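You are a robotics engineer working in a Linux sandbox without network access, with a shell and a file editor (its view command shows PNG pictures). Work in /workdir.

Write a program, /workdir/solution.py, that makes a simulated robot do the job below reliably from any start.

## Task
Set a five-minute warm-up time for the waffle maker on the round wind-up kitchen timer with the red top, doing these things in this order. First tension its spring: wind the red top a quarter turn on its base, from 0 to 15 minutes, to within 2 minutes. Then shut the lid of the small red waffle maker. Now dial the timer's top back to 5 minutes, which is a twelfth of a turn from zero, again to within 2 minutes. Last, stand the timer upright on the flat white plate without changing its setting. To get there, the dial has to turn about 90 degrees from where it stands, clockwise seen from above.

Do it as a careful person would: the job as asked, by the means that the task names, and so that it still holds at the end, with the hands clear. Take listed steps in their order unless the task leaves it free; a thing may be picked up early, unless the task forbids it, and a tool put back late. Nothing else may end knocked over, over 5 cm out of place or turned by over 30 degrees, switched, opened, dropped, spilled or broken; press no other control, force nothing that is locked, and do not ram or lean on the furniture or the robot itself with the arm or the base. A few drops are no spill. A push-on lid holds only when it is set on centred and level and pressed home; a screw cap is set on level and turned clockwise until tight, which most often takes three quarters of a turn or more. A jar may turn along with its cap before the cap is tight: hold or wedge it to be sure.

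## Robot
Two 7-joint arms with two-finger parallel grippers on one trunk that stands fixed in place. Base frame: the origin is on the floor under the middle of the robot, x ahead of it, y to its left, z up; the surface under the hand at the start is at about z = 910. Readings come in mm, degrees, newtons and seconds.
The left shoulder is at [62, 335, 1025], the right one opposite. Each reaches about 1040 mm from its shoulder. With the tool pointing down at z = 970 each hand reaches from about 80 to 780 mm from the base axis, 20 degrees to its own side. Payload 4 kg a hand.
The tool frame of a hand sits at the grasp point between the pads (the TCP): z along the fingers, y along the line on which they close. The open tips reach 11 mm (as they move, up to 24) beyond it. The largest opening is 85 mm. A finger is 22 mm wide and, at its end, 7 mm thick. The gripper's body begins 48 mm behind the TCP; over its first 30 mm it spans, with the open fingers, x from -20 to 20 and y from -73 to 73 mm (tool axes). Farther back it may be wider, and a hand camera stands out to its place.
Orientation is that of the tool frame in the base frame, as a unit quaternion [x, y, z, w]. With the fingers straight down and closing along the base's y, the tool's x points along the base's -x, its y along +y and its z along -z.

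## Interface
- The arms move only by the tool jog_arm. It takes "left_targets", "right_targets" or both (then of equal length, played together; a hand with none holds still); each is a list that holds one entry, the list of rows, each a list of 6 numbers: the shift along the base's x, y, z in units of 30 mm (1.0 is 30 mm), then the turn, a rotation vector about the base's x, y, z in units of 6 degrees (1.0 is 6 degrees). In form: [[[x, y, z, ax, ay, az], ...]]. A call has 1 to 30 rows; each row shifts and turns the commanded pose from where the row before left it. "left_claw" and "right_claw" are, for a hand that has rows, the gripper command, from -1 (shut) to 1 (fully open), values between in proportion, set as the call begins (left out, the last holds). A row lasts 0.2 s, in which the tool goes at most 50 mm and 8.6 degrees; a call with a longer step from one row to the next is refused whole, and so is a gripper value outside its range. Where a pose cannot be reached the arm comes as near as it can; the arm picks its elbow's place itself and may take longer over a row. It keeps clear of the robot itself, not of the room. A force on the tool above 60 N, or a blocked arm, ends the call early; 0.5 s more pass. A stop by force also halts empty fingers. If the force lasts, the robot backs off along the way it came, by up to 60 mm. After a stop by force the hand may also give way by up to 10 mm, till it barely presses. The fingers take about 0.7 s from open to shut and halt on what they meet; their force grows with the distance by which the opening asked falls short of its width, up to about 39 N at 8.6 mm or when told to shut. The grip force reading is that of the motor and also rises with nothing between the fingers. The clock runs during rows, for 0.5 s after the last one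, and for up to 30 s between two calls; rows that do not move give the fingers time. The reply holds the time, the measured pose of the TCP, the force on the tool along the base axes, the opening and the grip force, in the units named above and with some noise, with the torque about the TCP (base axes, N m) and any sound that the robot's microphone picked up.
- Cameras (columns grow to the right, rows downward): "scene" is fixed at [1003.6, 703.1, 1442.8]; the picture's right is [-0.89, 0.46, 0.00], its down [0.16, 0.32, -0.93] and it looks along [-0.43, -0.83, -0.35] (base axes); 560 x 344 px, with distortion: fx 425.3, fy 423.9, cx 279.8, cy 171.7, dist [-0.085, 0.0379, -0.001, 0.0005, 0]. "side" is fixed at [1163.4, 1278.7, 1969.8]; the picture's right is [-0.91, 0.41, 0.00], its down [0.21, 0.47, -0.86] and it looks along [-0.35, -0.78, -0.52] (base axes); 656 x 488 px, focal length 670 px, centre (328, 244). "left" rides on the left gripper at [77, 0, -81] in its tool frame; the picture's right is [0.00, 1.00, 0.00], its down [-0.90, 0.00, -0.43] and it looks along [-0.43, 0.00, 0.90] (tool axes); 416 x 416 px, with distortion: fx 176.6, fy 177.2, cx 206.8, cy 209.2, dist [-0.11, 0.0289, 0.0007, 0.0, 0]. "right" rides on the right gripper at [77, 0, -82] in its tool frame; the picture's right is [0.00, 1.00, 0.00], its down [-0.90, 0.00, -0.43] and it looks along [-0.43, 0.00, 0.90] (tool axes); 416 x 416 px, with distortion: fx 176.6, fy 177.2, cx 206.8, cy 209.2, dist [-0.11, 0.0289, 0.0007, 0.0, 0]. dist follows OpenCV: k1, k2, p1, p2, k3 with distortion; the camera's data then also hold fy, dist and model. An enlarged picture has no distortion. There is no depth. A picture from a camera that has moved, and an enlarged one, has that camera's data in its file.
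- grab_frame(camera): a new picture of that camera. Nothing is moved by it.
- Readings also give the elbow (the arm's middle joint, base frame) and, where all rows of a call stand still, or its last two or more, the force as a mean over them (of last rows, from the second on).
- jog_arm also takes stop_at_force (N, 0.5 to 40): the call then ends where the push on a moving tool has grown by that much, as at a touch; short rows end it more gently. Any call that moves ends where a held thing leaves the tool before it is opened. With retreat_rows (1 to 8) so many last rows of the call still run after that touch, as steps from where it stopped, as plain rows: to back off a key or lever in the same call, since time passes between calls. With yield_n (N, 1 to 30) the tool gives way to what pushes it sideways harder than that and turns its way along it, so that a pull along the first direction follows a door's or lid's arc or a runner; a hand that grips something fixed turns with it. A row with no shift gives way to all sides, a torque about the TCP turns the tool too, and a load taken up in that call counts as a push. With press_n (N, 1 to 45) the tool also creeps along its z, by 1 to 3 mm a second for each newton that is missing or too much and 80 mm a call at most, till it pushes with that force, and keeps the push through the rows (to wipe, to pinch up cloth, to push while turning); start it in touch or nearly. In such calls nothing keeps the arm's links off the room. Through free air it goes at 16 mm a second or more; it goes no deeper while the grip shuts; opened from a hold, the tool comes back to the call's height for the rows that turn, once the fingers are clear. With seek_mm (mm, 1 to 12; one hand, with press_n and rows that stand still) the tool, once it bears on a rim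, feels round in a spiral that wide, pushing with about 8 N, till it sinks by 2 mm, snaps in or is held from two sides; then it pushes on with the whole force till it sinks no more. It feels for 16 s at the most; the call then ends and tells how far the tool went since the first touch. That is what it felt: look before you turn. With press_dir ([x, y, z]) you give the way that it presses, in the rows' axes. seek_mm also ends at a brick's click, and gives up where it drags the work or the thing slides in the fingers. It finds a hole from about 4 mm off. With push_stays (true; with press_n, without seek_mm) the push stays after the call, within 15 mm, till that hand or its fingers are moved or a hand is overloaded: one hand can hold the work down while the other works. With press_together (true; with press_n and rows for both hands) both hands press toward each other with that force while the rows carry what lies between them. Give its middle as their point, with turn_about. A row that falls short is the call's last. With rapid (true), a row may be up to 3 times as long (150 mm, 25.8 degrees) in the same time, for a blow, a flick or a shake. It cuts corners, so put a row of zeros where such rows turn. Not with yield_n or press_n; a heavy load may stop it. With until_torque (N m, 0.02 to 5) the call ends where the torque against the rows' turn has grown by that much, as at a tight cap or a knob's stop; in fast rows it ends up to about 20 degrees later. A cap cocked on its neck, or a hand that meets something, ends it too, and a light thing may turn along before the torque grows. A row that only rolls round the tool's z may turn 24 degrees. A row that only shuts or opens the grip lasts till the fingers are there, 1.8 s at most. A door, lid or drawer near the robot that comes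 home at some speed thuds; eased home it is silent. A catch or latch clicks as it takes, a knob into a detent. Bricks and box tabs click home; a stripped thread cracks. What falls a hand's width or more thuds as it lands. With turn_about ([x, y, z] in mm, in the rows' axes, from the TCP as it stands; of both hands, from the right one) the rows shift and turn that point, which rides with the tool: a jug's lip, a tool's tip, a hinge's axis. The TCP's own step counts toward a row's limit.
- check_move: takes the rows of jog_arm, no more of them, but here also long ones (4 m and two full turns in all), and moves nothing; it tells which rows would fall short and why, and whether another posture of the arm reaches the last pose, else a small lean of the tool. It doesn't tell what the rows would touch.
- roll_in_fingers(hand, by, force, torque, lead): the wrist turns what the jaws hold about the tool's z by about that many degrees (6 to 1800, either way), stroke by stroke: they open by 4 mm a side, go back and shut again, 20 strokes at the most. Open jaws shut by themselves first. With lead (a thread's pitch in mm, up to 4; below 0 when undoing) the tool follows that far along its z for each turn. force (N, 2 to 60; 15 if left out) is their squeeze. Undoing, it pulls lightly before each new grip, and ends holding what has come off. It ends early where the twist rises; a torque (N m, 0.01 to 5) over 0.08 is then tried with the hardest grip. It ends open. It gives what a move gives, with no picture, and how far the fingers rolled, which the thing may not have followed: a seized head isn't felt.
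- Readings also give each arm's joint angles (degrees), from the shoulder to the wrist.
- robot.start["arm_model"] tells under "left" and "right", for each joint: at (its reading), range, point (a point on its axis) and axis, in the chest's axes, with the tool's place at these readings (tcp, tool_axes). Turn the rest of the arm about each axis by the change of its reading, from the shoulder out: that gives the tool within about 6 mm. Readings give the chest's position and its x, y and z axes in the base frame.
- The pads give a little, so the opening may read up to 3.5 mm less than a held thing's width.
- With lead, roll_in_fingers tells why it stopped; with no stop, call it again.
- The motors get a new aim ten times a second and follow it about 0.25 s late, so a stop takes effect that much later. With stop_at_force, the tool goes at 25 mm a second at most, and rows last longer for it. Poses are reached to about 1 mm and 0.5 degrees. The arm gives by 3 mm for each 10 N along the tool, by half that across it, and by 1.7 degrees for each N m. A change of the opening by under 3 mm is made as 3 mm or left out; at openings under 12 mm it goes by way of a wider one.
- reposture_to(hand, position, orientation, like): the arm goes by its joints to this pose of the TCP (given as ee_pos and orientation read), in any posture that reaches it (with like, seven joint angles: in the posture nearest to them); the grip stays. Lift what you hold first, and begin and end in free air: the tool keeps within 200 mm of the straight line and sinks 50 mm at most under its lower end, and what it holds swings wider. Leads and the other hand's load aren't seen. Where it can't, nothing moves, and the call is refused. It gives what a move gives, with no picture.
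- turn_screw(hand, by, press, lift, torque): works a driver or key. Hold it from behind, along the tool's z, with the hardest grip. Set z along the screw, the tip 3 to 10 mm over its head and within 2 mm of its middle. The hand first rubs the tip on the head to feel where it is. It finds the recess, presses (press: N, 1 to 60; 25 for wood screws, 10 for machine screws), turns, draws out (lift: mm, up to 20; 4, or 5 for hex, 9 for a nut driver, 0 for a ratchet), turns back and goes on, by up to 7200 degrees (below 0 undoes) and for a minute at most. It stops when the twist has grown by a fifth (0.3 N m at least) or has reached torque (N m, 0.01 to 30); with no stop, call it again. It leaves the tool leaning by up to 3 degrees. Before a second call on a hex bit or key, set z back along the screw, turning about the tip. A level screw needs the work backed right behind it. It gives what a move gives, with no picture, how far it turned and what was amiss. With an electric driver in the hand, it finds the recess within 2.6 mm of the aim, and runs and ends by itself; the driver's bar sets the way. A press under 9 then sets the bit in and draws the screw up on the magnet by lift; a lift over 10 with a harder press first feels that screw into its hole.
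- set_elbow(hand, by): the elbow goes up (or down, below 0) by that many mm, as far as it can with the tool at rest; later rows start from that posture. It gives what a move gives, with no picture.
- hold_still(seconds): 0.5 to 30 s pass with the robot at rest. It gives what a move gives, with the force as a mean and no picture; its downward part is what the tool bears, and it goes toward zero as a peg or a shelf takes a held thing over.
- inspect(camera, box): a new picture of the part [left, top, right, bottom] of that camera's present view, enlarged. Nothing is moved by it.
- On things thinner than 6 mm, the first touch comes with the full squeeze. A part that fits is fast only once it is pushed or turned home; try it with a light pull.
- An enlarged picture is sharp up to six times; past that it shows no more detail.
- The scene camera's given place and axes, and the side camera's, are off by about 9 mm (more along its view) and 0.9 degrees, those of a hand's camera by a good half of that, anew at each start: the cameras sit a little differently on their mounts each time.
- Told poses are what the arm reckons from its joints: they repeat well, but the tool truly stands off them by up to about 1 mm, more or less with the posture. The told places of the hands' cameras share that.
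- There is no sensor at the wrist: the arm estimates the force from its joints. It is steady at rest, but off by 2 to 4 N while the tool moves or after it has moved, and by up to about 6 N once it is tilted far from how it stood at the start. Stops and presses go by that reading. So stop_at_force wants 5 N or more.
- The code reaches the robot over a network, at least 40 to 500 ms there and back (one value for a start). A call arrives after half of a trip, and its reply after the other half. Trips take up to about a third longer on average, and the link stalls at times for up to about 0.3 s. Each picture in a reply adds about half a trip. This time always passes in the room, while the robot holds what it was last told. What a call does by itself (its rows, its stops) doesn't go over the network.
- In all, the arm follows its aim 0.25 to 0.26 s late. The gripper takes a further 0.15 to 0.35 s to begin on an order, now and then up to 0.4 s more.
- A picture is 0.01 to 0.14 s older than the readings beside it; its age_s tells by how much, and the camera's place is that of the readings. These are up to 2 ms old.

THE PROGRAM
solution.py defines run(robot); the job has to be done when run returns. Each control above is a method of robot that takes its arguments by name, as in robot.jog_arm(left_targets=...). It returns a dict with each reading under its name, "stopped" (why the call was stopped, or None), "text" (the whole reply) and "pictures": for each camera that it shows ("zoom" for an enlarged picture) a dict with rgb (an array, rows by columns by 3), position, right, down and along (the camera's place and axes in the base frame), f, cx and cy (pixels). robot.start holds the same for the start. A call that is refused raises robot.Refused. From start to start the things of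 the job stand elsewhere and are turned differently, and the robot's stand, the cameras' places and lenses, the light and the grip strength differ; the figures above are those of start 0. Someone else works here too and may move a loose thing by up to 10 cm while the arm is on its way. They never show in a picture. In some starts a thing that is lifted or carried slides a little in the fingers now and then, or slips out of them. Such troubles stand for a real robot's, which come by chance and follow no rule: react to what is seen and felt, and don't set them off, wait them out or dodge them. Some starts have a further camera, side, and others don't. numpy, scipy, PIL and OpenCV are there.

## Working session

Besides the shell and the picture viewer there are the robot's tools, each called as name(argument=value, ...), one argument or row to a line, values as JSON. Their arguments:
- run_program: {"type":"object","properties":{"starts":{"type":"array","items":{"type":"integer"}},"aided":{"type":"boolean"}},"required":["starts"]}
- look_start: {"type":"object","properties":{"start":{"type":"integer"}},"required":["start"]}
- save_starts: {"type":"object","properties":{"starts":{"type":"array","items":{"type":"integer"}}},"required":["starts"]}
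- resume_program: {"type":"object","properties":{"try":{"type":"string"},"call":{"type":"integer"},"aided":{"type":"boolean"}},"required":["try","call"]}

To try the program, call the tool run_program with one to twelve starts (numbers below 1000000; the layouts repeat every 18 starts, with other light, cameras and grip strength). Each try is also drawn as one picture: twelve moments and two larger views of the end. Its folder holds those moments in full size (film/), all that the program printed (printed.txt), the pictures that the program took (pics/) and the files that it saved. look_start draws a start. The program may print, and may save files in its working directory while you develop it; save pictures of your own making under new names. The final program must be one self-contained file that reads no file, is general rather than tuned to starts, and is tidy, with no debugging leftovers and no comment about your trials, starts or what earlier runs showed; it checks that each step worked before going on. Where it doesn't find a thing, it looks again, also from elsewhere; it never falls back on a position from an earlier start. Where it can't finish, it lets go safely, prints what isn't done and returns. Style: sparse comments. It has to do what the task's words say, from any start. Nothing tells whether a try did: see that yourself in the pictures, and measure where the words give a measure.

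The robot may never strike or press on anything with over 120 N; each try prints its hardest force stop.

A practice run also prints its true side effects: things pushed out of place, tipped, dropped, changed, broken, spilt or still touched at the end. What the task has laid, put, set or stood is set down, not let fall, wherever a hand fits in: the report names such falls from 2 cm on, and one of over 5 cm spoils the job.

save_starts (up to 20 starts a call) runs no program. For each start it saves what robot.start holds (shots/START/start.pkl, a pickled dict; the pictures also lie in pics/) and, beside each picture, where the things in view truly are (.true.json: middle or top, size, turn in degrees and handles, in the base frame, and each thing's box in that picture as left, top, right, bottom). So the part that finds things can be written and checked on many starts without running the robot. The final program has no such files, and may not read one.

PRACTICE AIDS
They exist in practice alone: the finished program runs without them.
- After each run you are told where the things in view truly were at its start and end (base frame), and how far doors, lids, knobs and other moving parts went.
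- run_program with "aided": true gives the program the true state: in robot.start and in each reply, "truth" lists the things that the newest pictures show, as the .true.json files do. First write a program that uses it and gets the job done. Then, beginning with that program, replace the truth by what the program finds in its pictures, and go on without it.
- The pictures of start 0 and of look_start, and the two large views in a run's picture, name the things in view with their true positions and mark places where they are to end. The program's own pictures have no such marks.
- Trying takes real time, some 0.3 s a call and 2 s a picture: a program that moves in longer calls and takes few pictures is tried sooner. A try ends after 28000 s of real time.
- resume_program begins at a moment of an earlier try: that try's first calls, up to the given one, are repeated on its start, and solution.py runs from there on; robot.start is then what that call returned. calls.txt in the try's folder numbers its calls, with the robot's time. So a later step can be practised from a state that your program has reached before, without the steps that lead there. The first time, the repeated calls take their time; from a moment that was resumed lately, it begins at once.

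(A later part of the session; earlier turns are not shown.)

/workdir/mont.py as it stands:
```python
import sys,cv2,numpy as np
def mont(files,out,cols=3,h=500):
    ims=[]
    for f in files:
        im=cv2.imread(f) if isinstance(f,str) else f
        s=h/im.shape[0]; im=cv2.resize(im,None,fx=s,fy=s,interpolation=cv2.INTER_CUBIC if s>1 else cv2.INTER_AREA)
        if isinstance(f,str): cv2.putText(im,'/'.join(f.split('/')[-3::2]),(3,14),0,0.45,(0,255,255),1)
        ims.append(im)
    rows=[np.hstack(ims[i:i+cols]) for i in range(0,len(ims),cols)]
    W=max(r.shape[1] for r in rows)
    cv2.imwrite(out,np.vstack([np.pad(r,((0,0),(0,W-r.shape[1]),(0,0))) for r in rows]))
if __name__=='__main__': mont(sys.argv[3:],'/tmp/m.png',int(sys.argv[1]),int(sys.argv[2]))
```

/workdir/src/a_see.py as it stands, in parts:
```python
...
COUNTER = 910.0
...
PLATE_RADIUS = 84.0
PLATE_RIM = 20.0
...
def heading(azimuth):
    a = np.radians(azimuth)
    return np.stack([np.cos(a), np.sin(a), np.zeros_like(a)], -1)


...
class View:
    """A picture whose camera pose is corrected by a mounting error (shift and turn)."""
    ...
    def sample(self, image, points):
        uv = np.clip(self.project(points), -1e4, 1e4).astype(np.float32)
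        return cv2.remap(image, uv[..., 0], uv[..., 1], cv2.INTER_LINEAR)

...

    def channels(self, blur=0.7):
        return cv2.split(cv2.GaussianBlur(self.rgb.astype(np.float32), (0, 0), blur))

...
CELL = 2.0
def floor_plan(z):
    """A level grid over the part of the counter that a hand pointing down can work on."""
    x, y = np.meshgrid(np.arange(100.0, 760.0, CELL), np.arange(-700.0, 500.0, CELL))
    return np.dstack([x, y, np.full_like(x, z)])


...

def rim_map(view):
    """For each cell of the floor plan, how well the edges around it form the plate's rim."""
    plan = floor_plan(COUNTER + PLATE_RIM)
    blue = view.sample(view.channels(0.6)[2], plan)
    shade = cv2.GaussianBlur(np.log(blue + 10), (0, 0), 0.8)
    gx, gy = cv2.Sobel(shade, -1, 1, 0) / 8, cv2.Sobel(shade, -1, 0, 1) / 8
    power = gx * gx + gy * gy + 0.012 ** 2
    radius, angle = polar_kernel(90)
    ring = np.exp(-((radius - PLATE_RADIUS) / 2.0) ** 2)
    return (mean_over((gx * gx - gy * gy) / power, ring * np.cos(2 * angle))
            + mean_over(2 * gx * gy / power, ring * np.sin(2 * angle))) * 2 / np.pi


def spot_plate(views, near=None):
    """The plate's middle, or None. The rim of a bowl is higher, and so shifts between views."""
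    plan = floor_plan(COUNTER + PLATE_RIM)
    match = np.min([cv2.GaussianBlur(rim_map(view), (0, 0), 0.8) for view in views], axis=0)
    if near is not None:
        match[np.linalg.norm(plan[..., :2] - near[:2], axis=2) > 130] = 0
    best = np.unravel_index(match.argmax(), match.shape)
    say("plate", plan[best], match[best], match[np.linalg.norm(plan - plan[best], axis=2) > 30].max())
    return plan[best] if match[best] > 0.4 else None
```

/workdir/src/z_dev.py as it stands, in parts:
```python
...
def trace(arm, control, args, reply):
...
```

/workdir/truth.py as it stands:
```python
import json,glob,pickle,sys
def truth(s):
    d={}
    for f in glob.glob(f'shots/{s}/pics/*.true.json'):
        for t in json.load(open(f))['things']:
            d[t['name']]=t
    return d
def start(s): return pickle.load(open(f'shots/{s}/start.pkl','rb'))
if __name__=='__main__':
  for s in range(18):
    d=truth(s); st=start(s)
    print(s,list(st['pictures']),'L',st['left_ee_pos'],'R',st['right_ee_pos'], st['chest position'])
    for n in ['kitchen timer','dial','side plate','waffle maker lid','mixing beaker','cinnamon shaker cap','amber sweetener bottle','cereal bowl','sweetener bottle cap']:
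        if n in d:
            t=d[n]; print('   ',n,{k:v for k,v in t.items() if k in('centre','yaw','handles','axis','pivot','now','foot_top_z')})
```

run_program(
  starts=[0],
  aided=true,
)

```text
start 0: the program ran to its end; ended at 235 s after 161 calls; force stops 0; side effects: kitchen timer tipped; kitchen timer on the floor; picture: runs/006_start0/film.png
truly, at the start (base frame, mm): dial middle [344.0, -145.0, 958.0], turned to 0.0 degrees (shut 0.0, open 355.0); waffle maker lid middle [951.0, -85.0, 1036.0], turned to 114.0 degrees (shut 0.0, open 114.0); kitchen timer middle [344.0, -145.0, 927.0], turned 117.0 degrees; side plate middle [347.0, 2.0, 920.0], turned -89.0 degrees; cereal bowl middle [565.0, 227.0, 962.0], turned -90.0 degrees; sweetener bottle cap middle [518.0, -165.0, 917.0], turned -90.0 degrees; blender button middle [575.0, -382.0, 969.0], slid to -0.0 (shut 0.0, open 3.0); teaspoon measure middle [595.0, -13.0, 935.0], turned 166.0 degrees; half teaspoon measure middle [620.0, 7.0, 933.0], turned 160.0 degrees; tablespoon measure middle [631.0, 35.0, 938.0], turned 173.0 degrees; cinnamon shaker flap middle [720.0, -35.0, 1073.0], turned to 88.0 degrees (shut 0.0, open 110.0); amber sweetener bottle middle [649.0, -57.0, 976.0], turned -90.0 degrees; cinnamon shaker cap middle [720.0, -36.0, 1047.0], turned -124.0 degrees; stick blender middle [575.0, -491.0, 940.0], turned -90.0 degrees; mixing beaker middle [735.0, 99.0, 1023.0], turned 84.0 degrees
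truly, at the end (base frame, mm): dial middle [1022.0, 1136.0, 31.0], turned to 26.4 degrees (shut 0.0, open 355.0); waffle maker lid middle [906.0, 10.0, 1002.0], turned to -0.0 degrees (shut 0.0, open 114.0); kitchen timer middle [1029.0, 1107.0, 31.0], turned 14.0 degrees; side plate middle [347.0, 2.0, 920.0], turned -89.0 degrees; cinnamon shaker flap middle [720.0, -35.0, 1073.0], turned to 88.0 degrees (shut 0.0, open 110.0); cinnamon shaker cap middle [720.0, -36.0, 1047.0], turned -124.0 degrees; amber sweetener bottle middle [649.0, -57.0, 976.0], turned -90.0 degrees; teaspoon measure middle [595.0, -13.0, 935.0], turned 166.0 degrees; sweetener bottle cap middle [518.0, -165.0, 917.0], turned -90.0 degrees; cinnamon shaker middle [720.0, -36.0, 990.0], turned -124.0 degrees; half teaspoon measure middle [620.0, 7.0, 933.0], turned 160.0 degrees; tablespoon measure middle [631.0, 35.0, 938.0], turned 173.0 degrees; berry cup middle [703.0, -205.0, 938.0], turned -90.0 degrees; pepper mill button middle [829.0, -243.0, 1121.0], slid to -0.0 (shut 0.0, open 3.0); mixing beaker middle [735.0, 99.0, 1023.0], turned 84.0 degrees; salt mill button middle [814.0, -293.0, 1121.0], slid to -0.0 (shut 0.0, open 3.0)
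truly, parts that move: dial turns from 0 (shut) to 355 (open) degrees: 0 at the start, 0 to 92.6 on the way, 26.4 at the end; waffle maker lid turns from 0 (shut) to 114 (open) degrees: 114 at the start, -0 to 114 on the way, -0 at the end; blender button slides from 0 (shut) to 3 (open) mm: -0 at the start, -0 to -0 on the way, -0 at the end; cinnamon shaker flap turns from 0 (shut) to 110 (open) degrees: 88 at the start, 88 to 88 on the way, 88 at the end; cutlery drawer slides from 0 (shut) to 360 (open) mm: 0 at the start, 0 to 0 on the way, 0 at the end; left gadget drawer slides from 0 (shut) to 360 (open) mm: 0 at the start, 0 to 0 on the way, 0 at the end; pepper mill button slides from 0 (shut) to 3 (open) mm: -0 at the start, -0 to -0 on the way, -0 at the end; salt mill button slides from 0 (shut) to 3 (open) mm: -0 at the start, -0 to -0 on the way, -0 at the end
Stopped because the timer is nowhere to be seen. Not done: stand the timer on the plate.
```

```bash
cd /workdir && ls runs/006_start0 && grep -v inspect runs/006_start0/trace.txt | sed 's/right_//' | cut -c1-230
```

```text
calls.txt
film
film.png
pics
printed.txt
solution.py
trace.txt
3.4 jog 13 {} p[249.3, 540.0, 1230.0] F[0.9, -1.4, 0.6] w85.2 q[30, -10, 62, 76, 10, 108, 176]  
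4.5 grab_frame dial:0.0[344.0, -145.0, 949.0] waffle :114.0[932.0, -48.0, 985.0] kitchen:[344.0, -145.0, 927.0]117.0 side pl:[347.0, 2.0, 920.0]-89.0
8.9 rep 0 {} p[314.4, -98.2, 1045.1] F[0.2, -0.2, -0.7] w85.2 q[36, 6, -7, 100, 1, 74, 77]  
10.1 grab_frame dial:0.0[344.0, -145.0, 949.0] waffle :114.0[932.0, -48.0, 985.0] kitchen:[344.0, -145.0, 927.0]117.0 side pl:[347.0, 2.0, 920.0]-89.0
16.7 rep 0 {} p[400.6, -147.5, 1044.4] F[-0.2, -0.8, 0.3] w85.2 q[25, 12, -4, 94, 1, 75, -28]  
17.8 grab_frame dial:0.0[344.0, -145.0, 949.0] waffle :114.0[932.0, -48.0, 985.0] kitchen:[344.0, -145.0, 927.0]117.0 side pl:[347.0, 2.0, 920.0]-89.0
24.7 rep 0 {} p[318.2, -192.4, 1045.4] F[0.6, -0.4, -1.3] w85.2 q[24, -1, -4, 108, 0, 73, -143]  
25.8 grab_frame dial:0.0[344.0, -145.0, 949.0] waffle :114.0[932.0, -48.0, 985.0] kitchen:[344.0, -145.0, 927.0]117.0 side pl:[347.0, 2.0, 920.0]-89.0
32.5 rep 0 {} p[348.3, -147.8, 1129.9] F[-0.5, -2.0, -2.5] w85.2 q[24, 4, -9, 87, 0, 89, -33]  
33.6 grab_frame dial:0.0[344.0, -145.0, 949.0] waffle :114.0[932.0, -48.0, 985.0] kitchen:[344.0, -145.0, 927.0]117.0 side pl:[347.0, 2.0, 920.0]-89.0
      ## mount [ 4.54 -1.92  1.08  0.14  0.05  0.07] 0.12
36.2 rep 0 {} p[395.3, -110.5, 1045.3] F[-0.5, -1.2, -0.4] w85.2 q[30, 14, -4, 91, 1, 76, -7]  
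37.3 grab_frame dial:0.0[344.0, -145.0, 949.0] waffle :114.0[932.0, -48.0, 985.0] kitchen:[344.0, -145.0, 927.0]117.0 side pl:[347.0, 2.0, 920.0]-89.0
      ## timer [ 343.42 -144.04  909.91] 0.08
      ## dial 26.50 26.50 0.16 0.00
39.5 rep 0 {} p[343.6, -144.4, 1015.1] F[-0.6, -0.2, -1.9] w85.2 q[21, 7, -13, 105, 2, 68, 11]  
40.6 grab_frame dial:0.0[344.0, -145.0, 949.0] waffle :114.0[932.0, -48.0, 985.0] kitchen:[344.0, -145.0, 927.0]117.0 side pl:[347.0, 2.0, 920.0]-89.0
      ## timer [ 343.47 -144.36  909.99] 0.08
42.3 jog 1 {'claw': 0.7882352941176471} p[343.4, -144.1, 997.2] F[-0.4, -0.6, -0.9] w76.4 q[22, 8, -13, 107, 2, 65, 11]  
44.1 jog 6 {'stop_at_force': 12} p[343.1, -144.2, 967.9] F[-0.2, -0.6, -1.2] w76.4 q[21, 10, -13, 111, 2, 59, 11]  
46.1 jog 4 {'claw': -1.0} p[343.4, -144.5, 968.1] F[0.3, 0.1, -0.8] w62.0 q[22, 10, -13, 111, 3, 59, 10]  
51.7 jog 25 {'press_n': 14} p[343.6, -144.1, 967.9] F[-0.8, -3.3, 15.0] w62.0 q[32, 10, -1, 111, 1, 59, -80]  
54.0 jog 4 {'claw': 0.7882352941176471} p[343.3, -144.2, 968.0] F[0.0, 0.0, -0.4] w75.6 q[32, 10, -1, 111, 1, 59, -80]  
55.4 jog 4 {} p[343.1, -144.0, 1038.0] F[0.1, -0.7, -0.1] w75.6 q[32, 6, -2, 102, 1, 72, -80]  
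56.6 jog 1 {'claw': 1.0} p[342.8, -144.2, 1038.0] F[0.2, -0.9, -0.1] w85.2 q[32, 6, -2, 102, 1, 72, -80]  
57.4 jog 1 {} p[342.7, -144.2, 1045.6] F[-0.3, 0.1, -0.3] w85.2 q[32, 5, -2, 101, 1, 74, -80]  
61.9 rep 0 {} p[397.6, -117.3, 1045.0] F[-1.0, 0.0, -0.8] w85.2 q[28, 13, -5, 92, 1, 75, -7]  
63.0 grab_frame dial:91.3[344.0, -144.0, 949.0] waffle :114.0[932.0, -48.0, 985.0] kitchen:[344.0, -144.0, 927.0]117.0 side pl:[347.0, 2.0, 920.0]-89.0
      ## timer [ 342.84 -143.56  909.91] 0.08
      ## dial 26.25 -65.25 0.10 15.25
64.9 jog 4 {} p[397.1, -117.5, 1170.3] F[-0.5, -0.7, -1.6] w85.2 q[28, 12, -5, 70, 1, 98, -7]  
68.3 rep 0 {} p[520.3, -100.2, 1240.0] F[-0.5, 1.5, -3.6] w85.2 q[15, -2, -28, 97, 43, 46, -58]  
69.4 grab_frame dial:90.7[344.0, -144.0, 949.0] waffle :114.0[932.0, -48.0, 985.0] kitchen:[344.0, -144.0, 927.0]117.0 side pl:[347.0, 2.0, 920.0]-89.0
76.2 rep 0 {} p[620.1, -260.0, 1240.6] F[0.8, 0.9, -2.7] w85.2 q[-36, 4, -32, 91, -35, 41, 48]  
77.4 grab_frame dial:89.9[344.0, -144.0, 949.0] waffle :114.0[932.0, -48.0, 985.0] kitchen:[344.0, -144.0, 927.0]117.0 side pl:[347.0, 2.0, 920.0]-89.0
      ## search [932.3  -46.37 981.82  24.18 113.38]
      ## agreement [0.9  0.71 0.56 0.8 ]
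81.3 jog 9 {'claw': 1.0} p[720.8, 1.0, 1191.3] F[-0.9, 0.7, -3.0] w85.2 q[52, 33, 20, 62, 37, 48, -61]  
82.4 grab_frame dial:89.4[344.0, -144.0, 949.0] waffle :114.0[932.0, -48.0, 985.0] kitchen:[344.0, -144.0, 927.0]117.0 side pl:[347.0, 2.0, 920.0]-89.0
85.2 jog 7 {'claw': 1.0} p[765.1, -145.4, 1192.4] F[2.5, 0.9, -2.8] w85.2 q[-28, 40, -63, 68, 18, 36, 20]  
86.3 grab_frame dial:89.0[344.0, -144.0, 949.0] waffle :114.0[932.0, -48.0, 985.0] kitchen:[344.0, -144.0, 927.0]117.0 side pl:[347.0, 2.0, 920.0]-89.0
      ## waffle [931.29 -47.82 984.87  26.5  114.23]
      ## agreement [0.92 0.74 0.93 0.92]
89.5 jog 6 {'claw': -0.2941176470588235} p[906.7, -134.7, 1189.4] F[1.5, 1.3, -3.3] w29.6 q[-2, 46, -31, 46, 18, 31, -20]  
90.5 jog 2 {} p[906.7, -135.9, 1138.4] F[0.8, 1.7, -3.4] w29.6 q[-3, 46, -28, 55, 18, 21, -23]  
91.7 grab_frame dial:88.5[344.0, -144.0, 949.0] waffle :114.0[932.0, -48.0, 985.0] kitchen:[344.0, -144.0, 927.0]117.0 side pl:[347.0, 2.0, 920.0]-89.0
      ## agreement [0.42 0.79]
94.5 jog 10 {'stop_at_force': 8} p[943.5, -120.3, 1116.9] F[0.0, 1.2, -4.3] w29.6 q[1, 53, -28, 44, 18, 25, -21]  
98.9 jog 14 {'stop_at_force': 14, 'claw': -0.2941176470588235} p[908.3, -36.1, 1136.5] F[1.2, 0.8, -4.2] w29.6 q[3, 54, -39, 40, 27, 33, 19]  
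102.4 jog 10 {'stop_at_force': 14, 'claw': -0.2941176470588235} p[879.3, 22.8, 1105.1] F[0.9, 2.5, -4.1] w29.6 q[4, 57, -48, 44, 36, 32, 44]  
104.6 jog 7 {'stop_at_force': 14, 'claw': 0.05882352941176472} p[875.1, 38.7, 1084.7] F[-0.5, 0.0, -3.9] w44.8 q[4, 61, -53, 39, 35, 36, 55]  
106.5 jog 6 {'stop_at_force': 14, 'claw': 0.41176470588235303} p[875.1, 49.5, 1062.8] F[-1.4, -0.9, -3.0] w60.0 q[4, 65, -58, 35, 33, 40, 64]  
108.1 jog 5 {'stop_at_force': 14, 'claw': 0.7176470588235293} p[877.1, 58.2, 1039.5] F[-1.7, 0.4, -3.9] w73.6 q[5, 69, -61, 31, 31, 42, 70]  
109.4 jog 3 {'stop_at_force': 14, 'claw': 1.0} p[883.3, 60.7, 1024.8] F[-2.1, 0.4, -4.2] w85.2 q[6, 71, -62, 28, 30, 44, 70]  ['heard: thud']
110.6 jog 3 {'stop_at_force': 14, 'claw': 1.0} p[882.3, 59.4, 1013.0] F[1.3, 0.3, -3.8] w85.2 q[5, 71, -61, 31, 30, 41, 69]  
112.3 jog 5 {} p[856.3, 27.6, 1040.2] F[1.2, -1.0, -3.6] w85.2 q[-2, 65, -61, 43, 29, 38, 66]  
113.8 jog 4 {} p[855.3, 27.3, 1175.2] F[1.1, -0.2, -3.8] w85.2 q[10, 62, -60, 12, 27, 63, 70]  
117.4 jog 12 {'claw': 1.0} p[719.2, -9.0, 1194.5] F[0.4, 1.3, -3.4] w85.2 q[60, 32, 38, 66, 20, 41, -48]  
118.5 grab_frame dial:85.8[344.0, -144.0, 949.0] waffle :-0.0[933.0, -48.0, 985.0] kitchen:[344.0, -144.0, 927.0]117.0 side pl:[347.0, 2.0, 920.0]-89.0
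121.3 jog 7 {'claw': 1.0} p[768.2, -153.2, 1194.8] F[1.1, 0.6, -4.1] w85.2 q[-25, 36, -51, 66, -2, 37, 36]  
122.4 grab_frame dial:85.4[344.0, -144.0, 949.0] waffle :-0.0[933.0, -48.0, 985.0] kitchen:[344.0, -144.0, 927.0]117.0 side pl:[347.0, 2.0, 920.0]-89.0
      ## waffle [928.94 -49.22 988.66  23.35  -1.51]
      ## agreement [0.62 0.75 0.74 0.72]
125.7 jog 7 {} p[559.7, -200.0, 1230.2] F[0.7, 1.2, -3.5] w85.2 q[-20, -1, -36, 90, 5, 46, -9]  
      ## refused it found no way there; nothing moved
131.1 jog 10 {} p[398.5, 97.7, 1199.7] F[-0.6, -0.3, -0.6] w85.2 q[55, 38, 15, 23, -11, 118, -48]  
132.3 grab_frame dial:84.4[344.0, -144.0, 949.0] waffle :-0.0[933.0, -48.0, 985.0] kitchen:[344.0, -144.0, 927.0]117.0 side pl:[347.0, 2.0, 920.0]-89.0
134.9 rep 0 {} p[400.0, -99.9, 1200.6] F[-0.8, 0.1, -1.5] w85.2 q[34, 14, 0, 61, 0, 104, -34]  
136.1 grab_frame dial:84.0[344.0, -144.0, 949.0] waffle :-0.0[933.0, -48.0, 985.0] kitchen:[344.0, -144.0, 927.0]117.0 side pl:[347.0, 2.0, 920.0]-89.0
      ## plate [346.   2. 930.] 0.81 0.32
138.6 rep 0 {} p[396.3, -117.3, 1044.8] F[0.4, 0.2, -0.2] w85.2 q[29, 13, -4, 92, 1, 75, -7]  
139.7 grab_frame dial:83.7[344.0, -144.0, 949.0] waffle :-0.0[933.0, -48.0, 985.0] kitchen:[344.0, -144.0, 927.0]117.0 side pl:[347.0, 2.0, 920.0]-89.0
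      ## timer [ 342.82 -143.54  909.74] 0.12
      ## dial 26.25 -57.50 0.09 13.96
143.6 rep 0 {} p[343.0, -143.2, 1014.8] F[-0.2, -0.9, -1.0] w85.2 q[26, 7, -8, 105, 1, 68, -60]  
144.7 grab_frame dial:83.2[344.0, -144.0, 949.0] waffle :-0.0[933.0, -48.0, 985.0] kitchen:[344.0, -144.0, 927.0]117.0 side pl:[347.0, 2.0, 920.0]-89.0
      ## timer [ 343.17 -143.5   909.97] 0.09
146.4 jog 1 {'claw': 0.7882352941176471} p[342.9, -143.7, 997.1] F[-0.5, 0.4, -0.3] w76.4 q[26, 8, -8, 108, 1, 64, -60]  
148.2 jog 6 {'stop_at_force': 12} p[343.1, -143.9, 967.2] F[0.3, 0.5, -0.9] w76.4 q[23, 10, -12, 111, 2, 59, -61]  
150.6 jog 4 {'claw': -1.0} p[343.2, -143.8, 967.5] F[0.4, 0.6, -0.9] w0.0 q[23, 10, -12, 111, 2, 59, -61]  
153.2 jog 4 {'claw': 0.7882352941176471} p[343.2, -143.8, 967.5] F[0.2, 0.3, -0.8] w76.4 q[23, 10, -12, 111, 2, 59, -61]  
154.7 jog 4 {} p[343.6, -144.1, 1045.8] F[1.2, 0.4, -2.1] w76.4 q[22, 6, -12, 101, 1, 74, -60]  
155.9 jog 1 {'claw': 1.0} p[343.2, -143.9, 1045.4] F[0.7, 0.8, -1.8] w85.2 q[22, 6, -12, 101, 1, 74, -60]  
156.8 rep 0 {} p[343.4, -143.7, 1029.9] F[0.0, -0.1, -1.2] w85.2 q[22, 6, -12, 103, 1, 71, -60]  
158.0 grab_frame dial:81.8[375.0, -221.0, 949.0] waffle :-0.0[933.0, -48.0, 985.0] kitchen:[375.0, -221.0, 927.0]113.0 side pl:[347.0, 2.0, 920.0]-89.0
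159.0 jog 1 {} p[343.3, -143.6, 1045.2] F[-0.4, 0.1, -0.9] w85.2 q[22, 6, -12, 101, 1, 73, -60]  
160.5 rep 0 {} p[376.5, -218.4, 1030.0] F[-0.6, 0.3, -1.0] w85.2 q[14, 6, -6, 104, 0, 71, -45]  
161.6 grab_frame dial:81.5[375.0, -221.0, 949.0] waffle :-0.0[933.0, -48.0, 985.0] kitchen:[375.0, -221.0, 927.0]113.0 side pl:[347.0, 2.0, 920.0]-89.0
      ## timer [ 374.73 -220.44  909.74] 0.10
163.3 jog 1 {'claw': 0.7882352941176471} p[373.9, -220.4, 996.9] F[-0.1, -0.7, 0.0] w76.4 q[14, 7, -6, 109, 1, 64, -45]  
165.1 jog 6 {'stop_at_force': 12} p[375.1, -220.2, 967.0] F[0.0, 0.1, -0.6] w76.4 q[10, 9, -11, 112, 2, 59, -47]  
166.9 jog 4 {'claw': -1.0} p[375.5, -220.3, 968.0] F[-1.3, -0.2, 1.5] w62.0 q[10, 10, -10, 112, 2, 59, -46]  
171.0 jog 17 {'press_n': 14} p[375.6, -220.2, 967.9] F[-3.8, -1.9, 14.4] w62.0 q[4, 10, -17, 112, 3, 59, 2]  
173.2 jog 4 {'claw': 0.7882352941176471} p[375.4, -220.3, 968.0] F[-0.2, -0.5, -1.6] w76.8 q[4, 10, -17, 112, 3, 59, 3]  
174.6 jog 4 {} p[375.1, -220.5, 1038.2] F[-0.4, 0.3, -2.0] w76.8 q[3, 5, -17, 103, 2, 72, 4]  
175.8 jog 1 {'claw': 1.0} p[375.2, -220.2, 1037.7] F[0.3, -0.2, -1.7] w85.2 q[4, 6, -17, 102, 2, 72, 4]  
176.7 jog 1 {} p[375.4, -220.3, 1044.8] F[0.4, -0.6, -2.5] w85.2 q[4, 5, -17, 102, 2, 74, 4]  
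177.9 rep 0 {} p[428.3, -194.0, 1044.2] F[-0.3, -1.3, -1.2] w85.2 q[14, 13, -8, 93, 2, 75, 4]  
179.1 grab_frame dial:29.8[376.0, -220.0, 949.0] waffle :-0.0[933.0, -48.0, 985.0] kitchen:[376.0, -220.0, 927.0]113.0 side pl:[347.0, 2.0, 920.0]-89.0
      ## timer [ 374.85 -219.35  909.58] 0.08
      ## dial 22.62 -7.25 0.16 4.98
181.5 rep 0 {} p[375.0, -219.2, 1015.3] F[0.1, -0.4, -0.3] w85.2 q[15, 6, -5, 106, 0, 68, -20]  
182.6 grab_frame dial:29.4[376.0, -220.0, 949.0] waffle :-0.0[933.0, -48.0, 985.0] kitchen:[376.0, -220.0, 927.0]113.0 side pl:[347.0, 2.0, 920.0]-89.0
      ## timer [ 375.07 -219.05  909.7 ] 0.10
184.3 jog 1 {'claw': 0.7882352941176471} p[374.8, -219.1, 996.9] F[-1.0, -0.4, -0.3] w76.4 q[15, 7, -5, 109, 0, 64, -20]  
186.7 jog 9 {'stop_at_force': 12} p[375.3, -219.3, 952.4] F[0.5, 0.7, -1.0] w76.4 q[12, 11, -9, 114, 2, 56, -21]  
188.8 jog 4 {'claw': -1.0} p[375.3, -219.4, 952.9] F[0.3, 0.5, -0.9] w61.6 q[12, 11, -9, 114, 2, 56, -21]  
190.2 jog 4 {} p[374.5, -219.1, 989.2] F[-0.8, 0.0, -2.0] w61.6 q[12, 8, -9, 109, 2, 63, -21]  
192.7 jog 9 {} p[346.0, 2.3, 988.5] F[0.2, -1.8, -3.8] w61.6 q[37, 22, -17, 92, 7, 68, -56]  
193.8 grab_frame dial:28.7[346.0, 2.0, 985.0] waffle :-0.0[933.0, -48.0, 985.0] kitchen:[347.0, 2.0, 963.0]112.0 side pl:[347.0, 2.0, 920.0]-89.0
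      ## plate [252.  20. 930.] 0.41 0.39
195.6 jog 4 {} p[251.6, 19.3, 989.4] F[-1.4, -1.0, -3.1] w61.6 q[46, 17, -20, 99, 6, 66, -67]  
196.7 grab_frame dial:28.8[252.0, 19.0, 986.0] waffle :-0.0[933.0, -48.0, 985.0] kitchen:[252.0, 19.0, 963.0]113.0 side pl:[347.0, 2.0, 920.0]-89.0
      ## plate [348.   2. 930.] 0.49 0.46
198.3 jog 4 {} p[348.6, 2.3, 988.7] F[0.1, -1.0, -2.6] w61.6 q[38, 22, -16, 91, 7, 68, -55]  
199.4 grab_frame dial:28.8[349.0, 2.0, 985.0] waffle :-0.0[933.0, -48.0, 985.0] kitchen:[349.0, 2.0, 963.0]113.0 side pl:[347.0, 2.0, 920.0]-89.0
      ## plate [254.  18. 930.] 0.43 0.38
201.2 jog 4 {} p[254.0, 18.5, 989.2] F[0.4, 0.2, -3.4] w61.6 q[46, 17, -19, 99, 6, 66, -66]  
202.4 grab_frame dial:28.8[255.0, 18.0, 985.0] waffle :-0.0[933.0, -48.0, 985.0] kitchen:[255.0, 18.0, 963.0]113.0 side pl:[347.0, 2.0, 920.0]-89.0
      ## plate [324.  -6. 930.] 0.53 0.40
204.2 jog 5 {'stop_at_force': 8} p[253.5, 19.3, 971.1] F[-1.1, -1.3, 0.9] w61.6 q[46, 18, -19, 101, 6, 62, -67]  
207.3 jog 20 {'stop_at_force': 8} p[253.8, 19.0, 962.1] F[-0.1, -1.0, 1.2] w61.6 q[46, 19, -19, 102, 6, 61, -67] stopped in row 13 (right hand): the force on the tool changed by as much as was asked; the commanded pose now lies on
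209.2 jog 4 {'claw': 0.7882352941176471} p[253.8, 18.7, 961.1] F[0.1, -0.5, -0.5] w76.0 q[46, 19, -19, 102, 6, 61, -67]  ['heard: thud, thud']
210.8 jog 5 {} p[254.0, 18.1, 1045.5] F[-0.5, -0.7, -1.0] w76.0 q[46, 14, -19, 91, 4, 75, -65]  
212.0 jog 1 {'claw': 1.0} p[254.0, 18.1, 1045.2] F[-0.5, -0.9, -0.6] w85.2 q[46, 14, -19, 91, 4, 75, -65]  
214.4 rep 0 {} p[308.8, 41.7, 1044.5] F[-0.2, 0.6, -0.1] w85.2 q[56, 20, 0, 83, 0, 78, -33]  
215.5 grab_frame dial:28.3[1024.0, 1128.0, 31.0] waffle :-0.0[933.0, -48.0, 985.0] kitchen:[1029.0, 1107.0, 31.0]14.0 side pl:[347.0, 2.0, 920.0]-89.0
218.1 rep 0 {} p[399.8, -200.4, 1200.2] F[-0.6, -0.3, 0.5] w85.2 q[22, 8, 1, 70, 0, 102, -20]  
219.2 grab_frame dial:27.9[1024.0, 1128.0, 31.0] waffle :-0.0[933.0, -48.0, 985.0] kitchen:[1029.0, 1107.0, 31.0]14.0 side pl:[347.0, 2.0, 920.0]-89.0
      ## refused it found no way there; nothing moved
222.0 jog 9 {} p[399.5, 80.0, 1198.7] F[-0.9, -1.5, -0.9] w85.2 q[50, 37, 0, 25, 0, 117, -50]  
222.8 jog 1 {} p[399.0, 84.3, 1197.8] F[-0.4, -1.9, -1.2] w85.2 q[50, 38, 0, 24, 0, 118, -51]  
223.7 jog 1 {} p[399.0, 87.3, 1197.7] F[-0.1, -0.2, -1.4] w85.2 q[50, 38, 0, 24, 0, 118, -51]  
224.8 grab_frame dial:27.4[1024.0, 1128.0, 31.0] waffle :-0.0[933.0, -48.0, 985.0] kitchen:[1029.0, 1107.0, 31.0]14.0 side pl:[347.0, 2.0, 920.0]-89.0
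229.3 rep 0 {} p[399.9, -450.6, 1199.7] F[0.7, 0.3, -0.6] w85.2 q[-20, 7, -1, 70, 0, 102, 20]  
230.4 grab_frame dial:26.8[1024.0, 1128.0, 31.0] waffle :-0.0[933.0, -48.0, 985.0] kitchen:[1029.0, 1107.0, 31.0]14.0 side pl:[347.0, 2.0, 920.0]-89.0
233.9 rep 0 {} p[539.2, -100.3, 1198.8] F[-0.1, 0.0, -1.2] w85.2 q[25, 37, -3, 25, 2, 118, -26]  
235.0 grab_frame dial:26.4[1024.0, 1128.0, 31.0] waffle :-0.0[933.0, -48.0, 985.0] kitchen:[1029.0, 1107.0, 31.0]14.0 side pl:[347.0, 2.0, 920.0]-89.0
```

View /workdir/runs/006_start0/film.png

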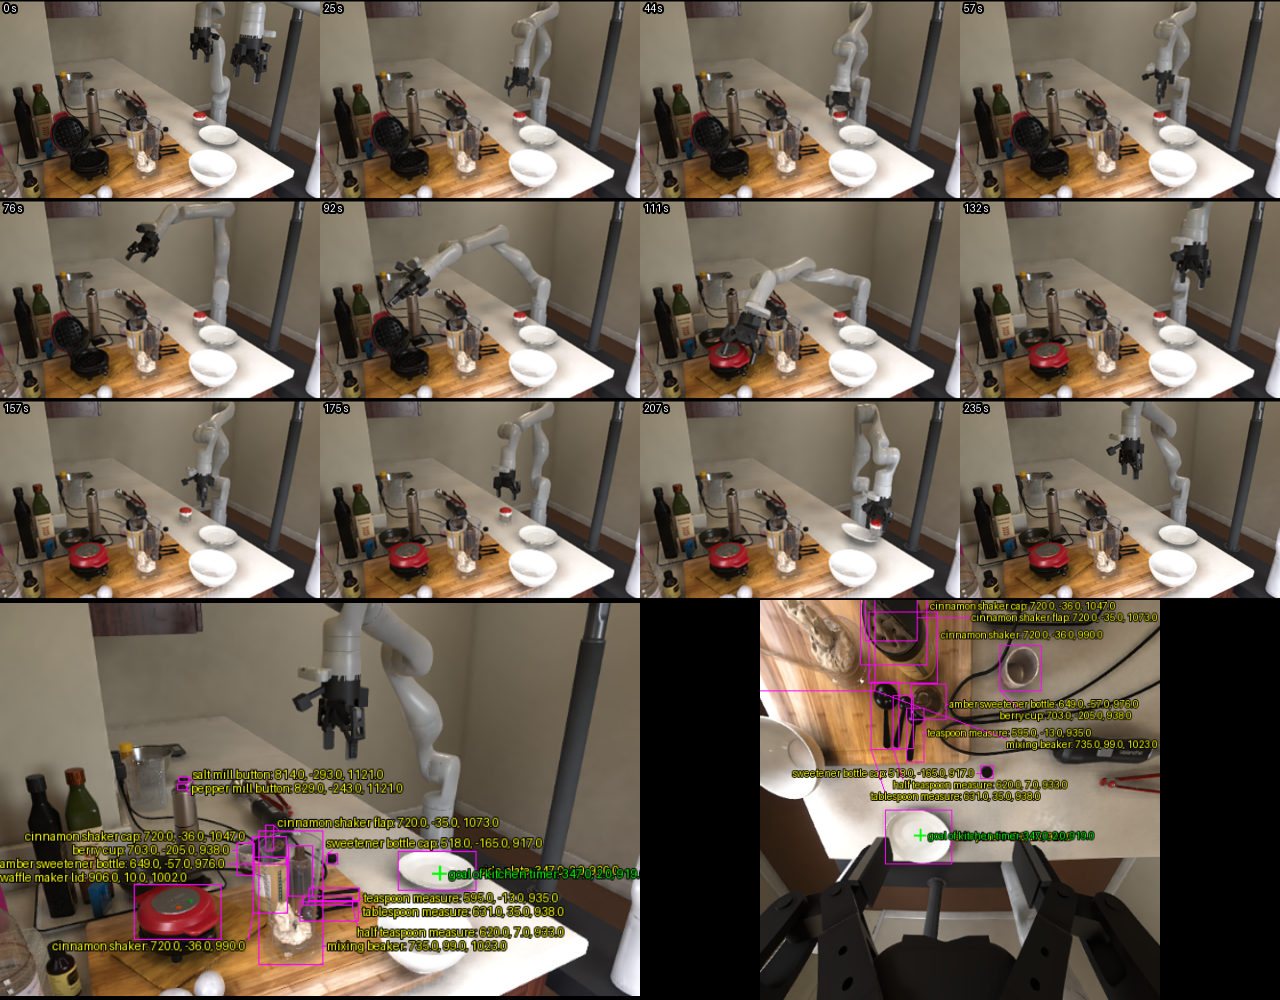

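```bash
cd /workdir && ls runs/006_start0/pics/*.png | tail -32 | xargs -n1 basename | tr '\n' ' '; grep -n "grab" runs/006_start0/calls.txt | tail -14; sed -n '62,76p' runs/006_start0/calls.txt | cut -c1-150
```

```text
057_right.png 061_right.png 062_zoom.png 065_right.png 067_zoom.png 072_right.png 089_right.png 090_zoom.png 093_right.png 094_zoom.png 100_right.png 104_right.png 108_right.png 109_zoom.png 112_right.png 113_zoom.png 124_right.png 128_right.png 129_zoom.png 142_right.png 143_zoom.png 146_right.png 147_zoom.png 155_right.png 159_right.png 162_right.png 165_right.png 174_right.png 178_right.png 184_right.png 187_right.png 191_right.png 90:90 144.8 s grab_frame
100:100 158.1 s grab_frame
104:104 161.7 s grab_frame
116:116 179.2 s grab_frame
120:120 182.7 s grab_frame
128:128 194.0 s grab_frame
131:131 196.8 s grab_frame
134:134 199.6 s grab_frame
137:137 202.5 s grab_frame
145:145 215.6 s grab_frame
148:148 219.3 s grab_frame
153:153 224.9 s grab_frame
156:156 230.5 s grab_frame
159:159 235.1 s grab_frame
62 104.6 s jog_arm
63 106.5 s jog_arm
64 108.1 s jog_arm
65 109.4 s jog_arm
66 110.6 s jog_arm
67 112.3 s jog_arm
68 113.8 s jog_arm
69 117.4 s jog_arm
70 118.5 s hold_still
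71 118.6 s grab_frame
72 118.8 s inspect
73 121.3 s jog_arm
74 122.4 s hold_still
75 122.5 s grab_frame
76 122.7 s inspect
```

```bash
cd /workdir/runs/006_start0/pics && python ../../../mont.py 4 416 072_right.png 090_zoom.png 094_zoom.png 100_right.png 112_right.png 155_right.png 159_right.png 104_right.png
```

```text
(no output)
```

View /tmp/m.png

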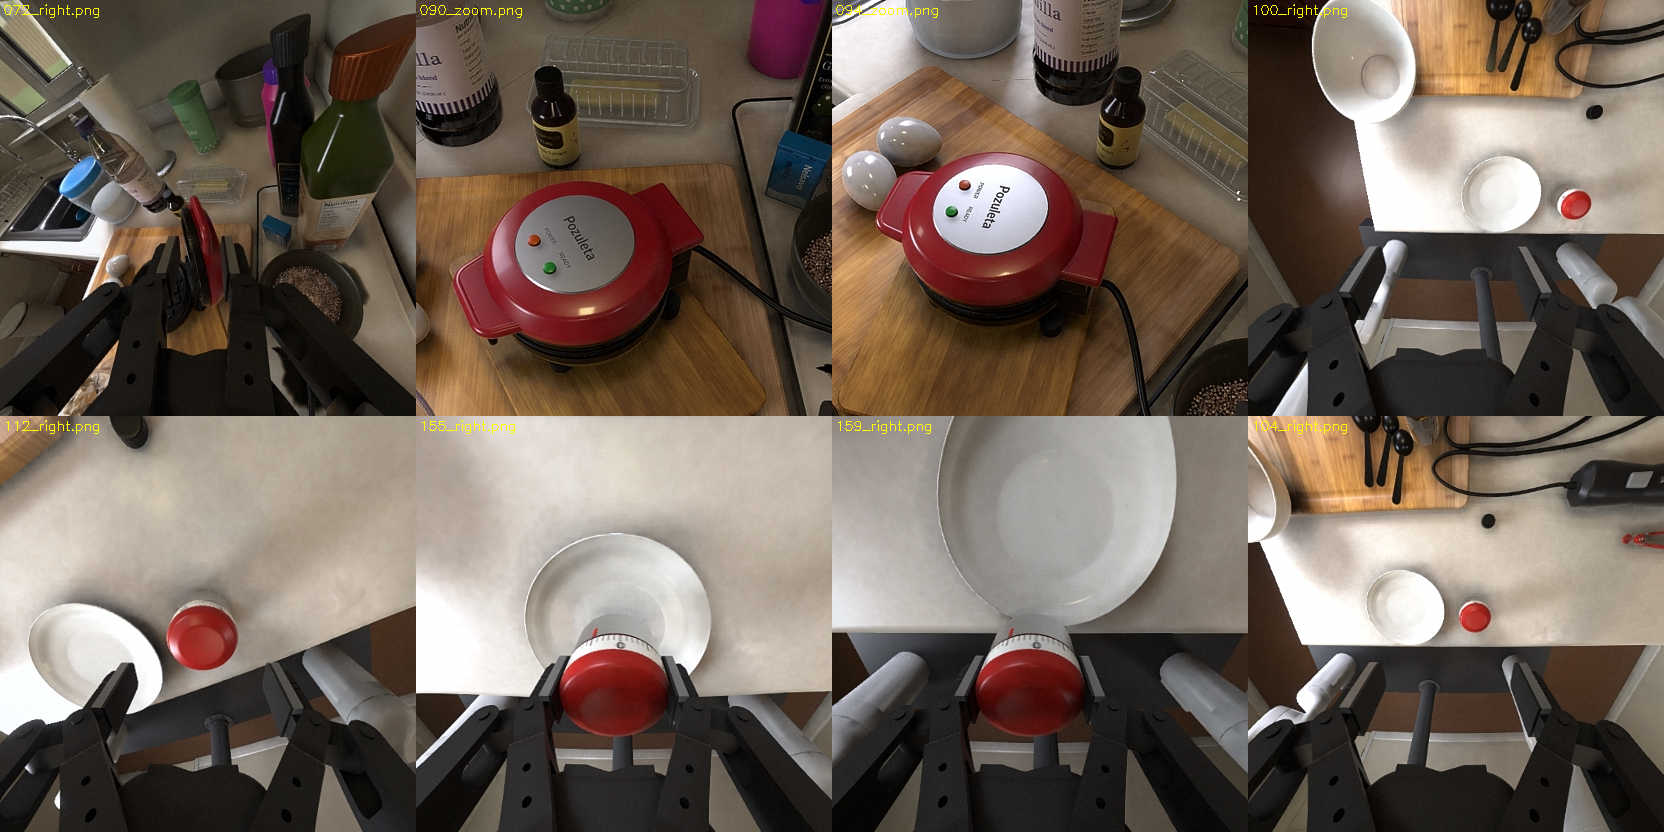

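```bash
cd /workdir && cat > dev.py <<'EOF'
import json,pickle,glob,time,sys
import numpy as np, cv2
def say(*a): pass
exec(open('/workdir/src/a_see.py').read()); exec(open('/workdir/src/b_waffle.py').read())
np.set_printoptions(precision=2,suppress=True,linewidth=200)
def load(f,m=np.zeros(6)):
    j=json.load(open(f[:-4]+'.json')); j=j.get('camera',j) if isinstance(j.get('camera'),dict) else j
    return j
def run_mount(d):
    l=[l for l in open(d+'/trace.txt') if '## mount' in l][-1]
    return np.array(l.split('[')[1].split(']')[0].split(),float)
EOF
cat runs/006_start0/pics/155_right.json; echo; cat runs/006_start0/pics/090_zoom.json
```

```text
{"position": [422.2, 2.5, 1070.2], "right": [-0.0068, -1.0, 0.0006], "down": [-0.9051, 0.0064, 0.4252], "along": [-0.4252, 0.0023, -0.9051], "f": 176.6, "cx": 206.8, "cy": 209.2, "fy": 177.2, "dist": [-0.11, 0.0289, 0.0007, 0.0, 0], "model": "radial", "age_s": 0.045}
{"position": [692.2, -6.7, 1303.1], "right": [-0.0666, -0.9978, -0.0036], "down": [-0.8496, 0.0586, -0.5241], "along": [0.5231, -0.0319, -0.8517], "f": 550.8, "cx": 217.3, "cy": 281.4, "age_s": 0.02}
```

```bash
cd /workdir && python - <<'EOF'
s=open('dev.py').read()
s=s.replace("j=j.get('camera',j) if isinstance(j.get('camera'),dict) else j\n    return j","j['rgb']=np.ascontiguousarray(cv2.imread(f)[...,::-1])\n    return View(j,m)")
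open('dev.py','w').write(s)
s=open('src/a_see.py').read()
i=s.index('def rim_map'); j=s.index('def spot_plate')
s=s[:i]+'''def rim_map(view):
    """For each cell of the floor plan, the share of a plate's rim around it that shows as an edge."""
    plan = floor_plan(COUNTER + PLATE_RIM)
    shade = cv2.GaussianBlur(np.log(view.sample(view.channels(0.6)[2], plan) + 10), (0, 0), 0.7)
    gx, gy = cv2.Sobel(shade, -1, 1, 0) / 8, cv2.Sobel(shade, -1, 0, 1) / 8
    edges = cv2.Canny((gx * 1e4).astype(np.int16), (gy * 1e4).astype(np.int16), 60, 120, L2gradient=True) > 0
    clear = view.sample(view.above_fingers(), plan) > 0.99
    edges &= cv2.erode(clear.astype(np.uint8), np.ones((5, 5))) > 0
    slope = np.hypot(gx, gy)
    hits, seen = np.zeros((2,) + edges.shape, np.float32)
    for x, y, _ in heading(np.arange(0.0, 360.0, 5.0)):
        radial = edges & (np.abs(gx * x + gy * y) > 0.975 * slope)
        shift = np.array([[1, 0, -x * PLATE_RADIUS / CELL], [0, 1, -y * PLATE_RADIUS / CELL]])
        hits += cv2.warpAffine(cv2.dilate(radial.astype(np.float32), np.ones((3, 3))), shift, edges.shape[::-1])
        seen += cv2.warpAffine(clear.astype(np.float32), shift, edges.shape[::-1])
    return hits / np.maximum(seen, 36)


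'''+s[j:]
s=s.replace('''    def channels(self''','''    def above_fingers(self, margin=0.15):
        """A mask of the rows in which the hand itself never shows."""
        mask = np.zeros(self.rgb.shape[:2], np.float32)
        mask[:max(0, int(self.centre[1] + margin * self.focus[1]))] = 1
        return mask

    def channels(self''')
open('src/a_see.py','w').write(s)
EOF
cat > t3.py <<'EOF'
from dev import *
from truth import *
from mont import mont
def rep(v,true):
    t=time.time(); P=floor_plan(930); m=cv2.GaussianBlur(rim_map(v),(0,0),0.8); d=np.hypot(P[...,0]-true[0],P[...,1]-true[1])
    b=np.unravel_index((m*(d<20)).argmax(),m.shape)
    return f"{P[b][:2]-true[:2]} {m[b]:.2f} near {m[(d>20)&(d<140)].max():.2f} far {m[d>140].max():.2f} |"
d='runs/006_start0'; m=run_mount(d)
for n in (100,104,112,155,159,162,165,174,184,191): print(n,rep(load(f'{d}/pics/{n:03d}_right.png',m),np.array([347,2])))
for s in range(18): print(s,*[rep(View(start(s)['pictures'][c],np.zeros(6)),np.array(truth(s)['side plate']['centre'])) for c in('right','left')])
EOF
time python t3.py
```

```text
100 [1. 0.] 0.77 near 0.37 far 0.53 |
104 [1. 0.] 0.79 near 0.49 far 0.57 |
112 [1. 0.] 0.68 near 0.42 far 0.50 |
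155 [-1.  0.] 0.91 near 0.49 far 0.37 |
159 [1. 0.] 0.78 near 0.46 far 0.34 |
162 [1. 0.] 0.93 near 0.55 far 0.36 |
165 [-1.  0.] 0.77 near 0.45 far 0.30 |
174 [1. 0.] 0.85 near 0.50 far 0.48 |
184 [1. 0.] 0.82 near 0.39 far 0.62 |
191 [1. 0.] 0.60 near 0.38 far 0.60 |
0 [ 1. -4.] 0.89 near 0.42 far 0.49 | [-5.  2.] 0.92 near 0.45 far 0.49 |
1 [-4.  2.] 0.80 near 0.44 far 0.55 | [ 4. -8.] 0.89 near 0.59 far 0.63 |
2 [5. 2.] 0.80 near 0.41 far 0.53 | [3. 0.] 0.85 near 0.45 far 0.62 |
3 [-5.  7.] 0.65 near 0.49 far 0.56 | [-3.  1.] 0.74 near 0.40 far 0.52 |
4 [8. 0.] 0.79 near 0.47 far 0.60 | [ 0. -4.] 0.88 near 0.57 far 0.60 |
5 [-4. -5.] 0.83 near 0.44 far 0.56 | [ 0. -3.] 0.93 near 0.41 far 0.69 |
6 [-10.   3.] 0.82 near 0.51 far 0.54 | [-2. -7.] 0.90 near 0.56 far 0.56 |
7 [ 9. -1.] 0.75 near 0.46 far 0.58 | [ 1. -3.] 0.88 near 0.46 far 0.58 |
8 [0. 3.] 0.77 near 0.34 far 0.51 | [-4.  1.] 0.85 near 0.55 far 0.49 |
9 [11. -2.] 0.63 near 0.42 far 0.54 | [ 5. -4.] 0.82 near 0.50 far 0.60 |
10 [-13.  -8.] 0.83 near 0.62 far 0.67 | [ 1. -8.] 0.90 near 0.59 far 0.56 |
11 [-1.  3.] 0.81 near 0.42 far 0.55 | [ 3. -1.] 0.79 near 0.46 far 0.56 |
12 [ 1. 13.] 0.59 near 0.47 far 0.52 | [1. 5.] 0.82 near 0.46 far 0.54 |
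13 [-5.  0.] 0.75 near 0.39 far 0.55 | [-1.  6.] 0.76 near 0.39 far 0.57 |
14 [-13.  -8.] 0.84 near 0.56 far 0.53 | [ 3. -2.] 0.73 near 0.42 far 0.57 |
15 [ -6. -10.] 0.70 near 0.52 far 0.63 | [ 4. -4.] 0.92 near 0.54 far 0.60 |
16 [ 2. -7.] 0.84 near 0.48 far 0.57 | [ 2. -3.] 0.86 near 0.45 far 0.54 |
17 [-5.  4.] 0.78 near 0.48 far 0.60 | [-1. -4.] 0.80 near 0.39 far 0.65 |
real	0m7.121s
user	0m8.508s
sys	0m1.668s
```

```bash
cd /workdir && sed -i 's/m=cv2.GaussianBlur(rim_map(v),(0,0),0.8);/r=rim_map(v); m=cv2.GaussianBlur(r,(0,0),0.8)-cv2.GaussianBlur(r,(0,0),6);/' t3.py && python t3.py
```

```text
100 [1. 0.] 0.42 near 0.15 far 0.28 |
104 [-1.  0.] 0.47 near 0.22 far 0.39 |
112 [1. 0.] 0.38 near 0.21 far 0.20 |
155 [-1.  0.] 0.45 near 0.17 far 0.15 |
159 [1. 0.] 0.37 near 0.15 far 0.17 |
162 [1. 0.] 0.45 near 0.21 far 0.16 |
165 [-1.  0.] 0.36 near 0.15 far 0.16 |
174 [1. 0.] 0.43 near 0.18 far 0.22 |
184 [1. 0.] 0.45 near 0.17 far 0.32 |
191 [1. 2.] 0.32 near 0.13 far 0.36 |
0 [ 1. -4.] 0.58 near 0.15 far 0.21 | [-5.  2.] 0.54 near 0.18 far 0.22 |
1 [-4.  2.] 0.44 near 0.17 far 0.32 | [ 4. -8.] 0.45 near 0.20 far 0.32 |
2 [5. 2.] 0.46 near 0.17 far 0.35 | [3. 0.] 0.43 near 0.12 far 0.34 |
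3 [-5.  7.] 0.24 near 0.15 far 0.24 | [-3.  1.] 0.36 near 0.11 far 0.26 |
4 [8. 0.] 0.44 near 0.15 far 0.23 | [ 0. -4.] 0.43 near 0.20 far 0.28 |
5 [-4. -5.] 0.47 near 0.13 far 0.25 | [ 0. -3.] 0.54 near 0.15 far 0.41 |
6 [-10.   3.] 0.42 near 0.15 far 0.29 | [-2. -7.] 0.45 near 0.18 far 0.29 |
7 [ 9. -1.] 0.40 near 0.16 far 0.21 | [ 1. -3.] 0.45 near 0.12 far 0.33 |
8 [0. 5.] 0.42 near 0.11 far 0.25 | [-4.  1.] 0.45 near 0.20 far 0.26 |
9 [11. -2.] 0.36 near 0.17 far 0.27 | [ 5. -4.] 0.44 near 0.19 far 0.32 |
10 [-13.  -8.] 0.44 near 0.25 far 0.37 | [ 1. -8.] 0.45 near 0.18 far 0.22 |
11 [-1.  3.] 0.51 near 0.16 far 0.24 | [ 3. -1.] 0.41 near 0.17 far 0.26 |
12 [ 1. 13.] 0.27 near 0.19 far 0.24 | [1. 5.] 0.42 near 0.16 far 0.23 |
13 [-5.  0.] 0.39 near 0.11 far 0.22 | [-1.  6.] 0.41 near 0.14 far 0.23 |
14 [-13.  -6.] 0.45 near 0.18 far 0.26 | [ 3. -2.] 0.34 near 0.14 far 0.30 |
15 [ -6. -10.] 0.31 near 0.16 far 0.26 | [ 4. -4.] 0.50 near 0.18 far 0.22 |
16 [ 2. -7.] 0.48 near 0.16 far 0.24 | [ 2. -3.] 0.46 near 0.15 far 0.29 |
17 [-5.  4.] 0.45 near 0.20 far 0.32 | [-1. -4.] 0.50 near 0.15 far 0.38 |
```

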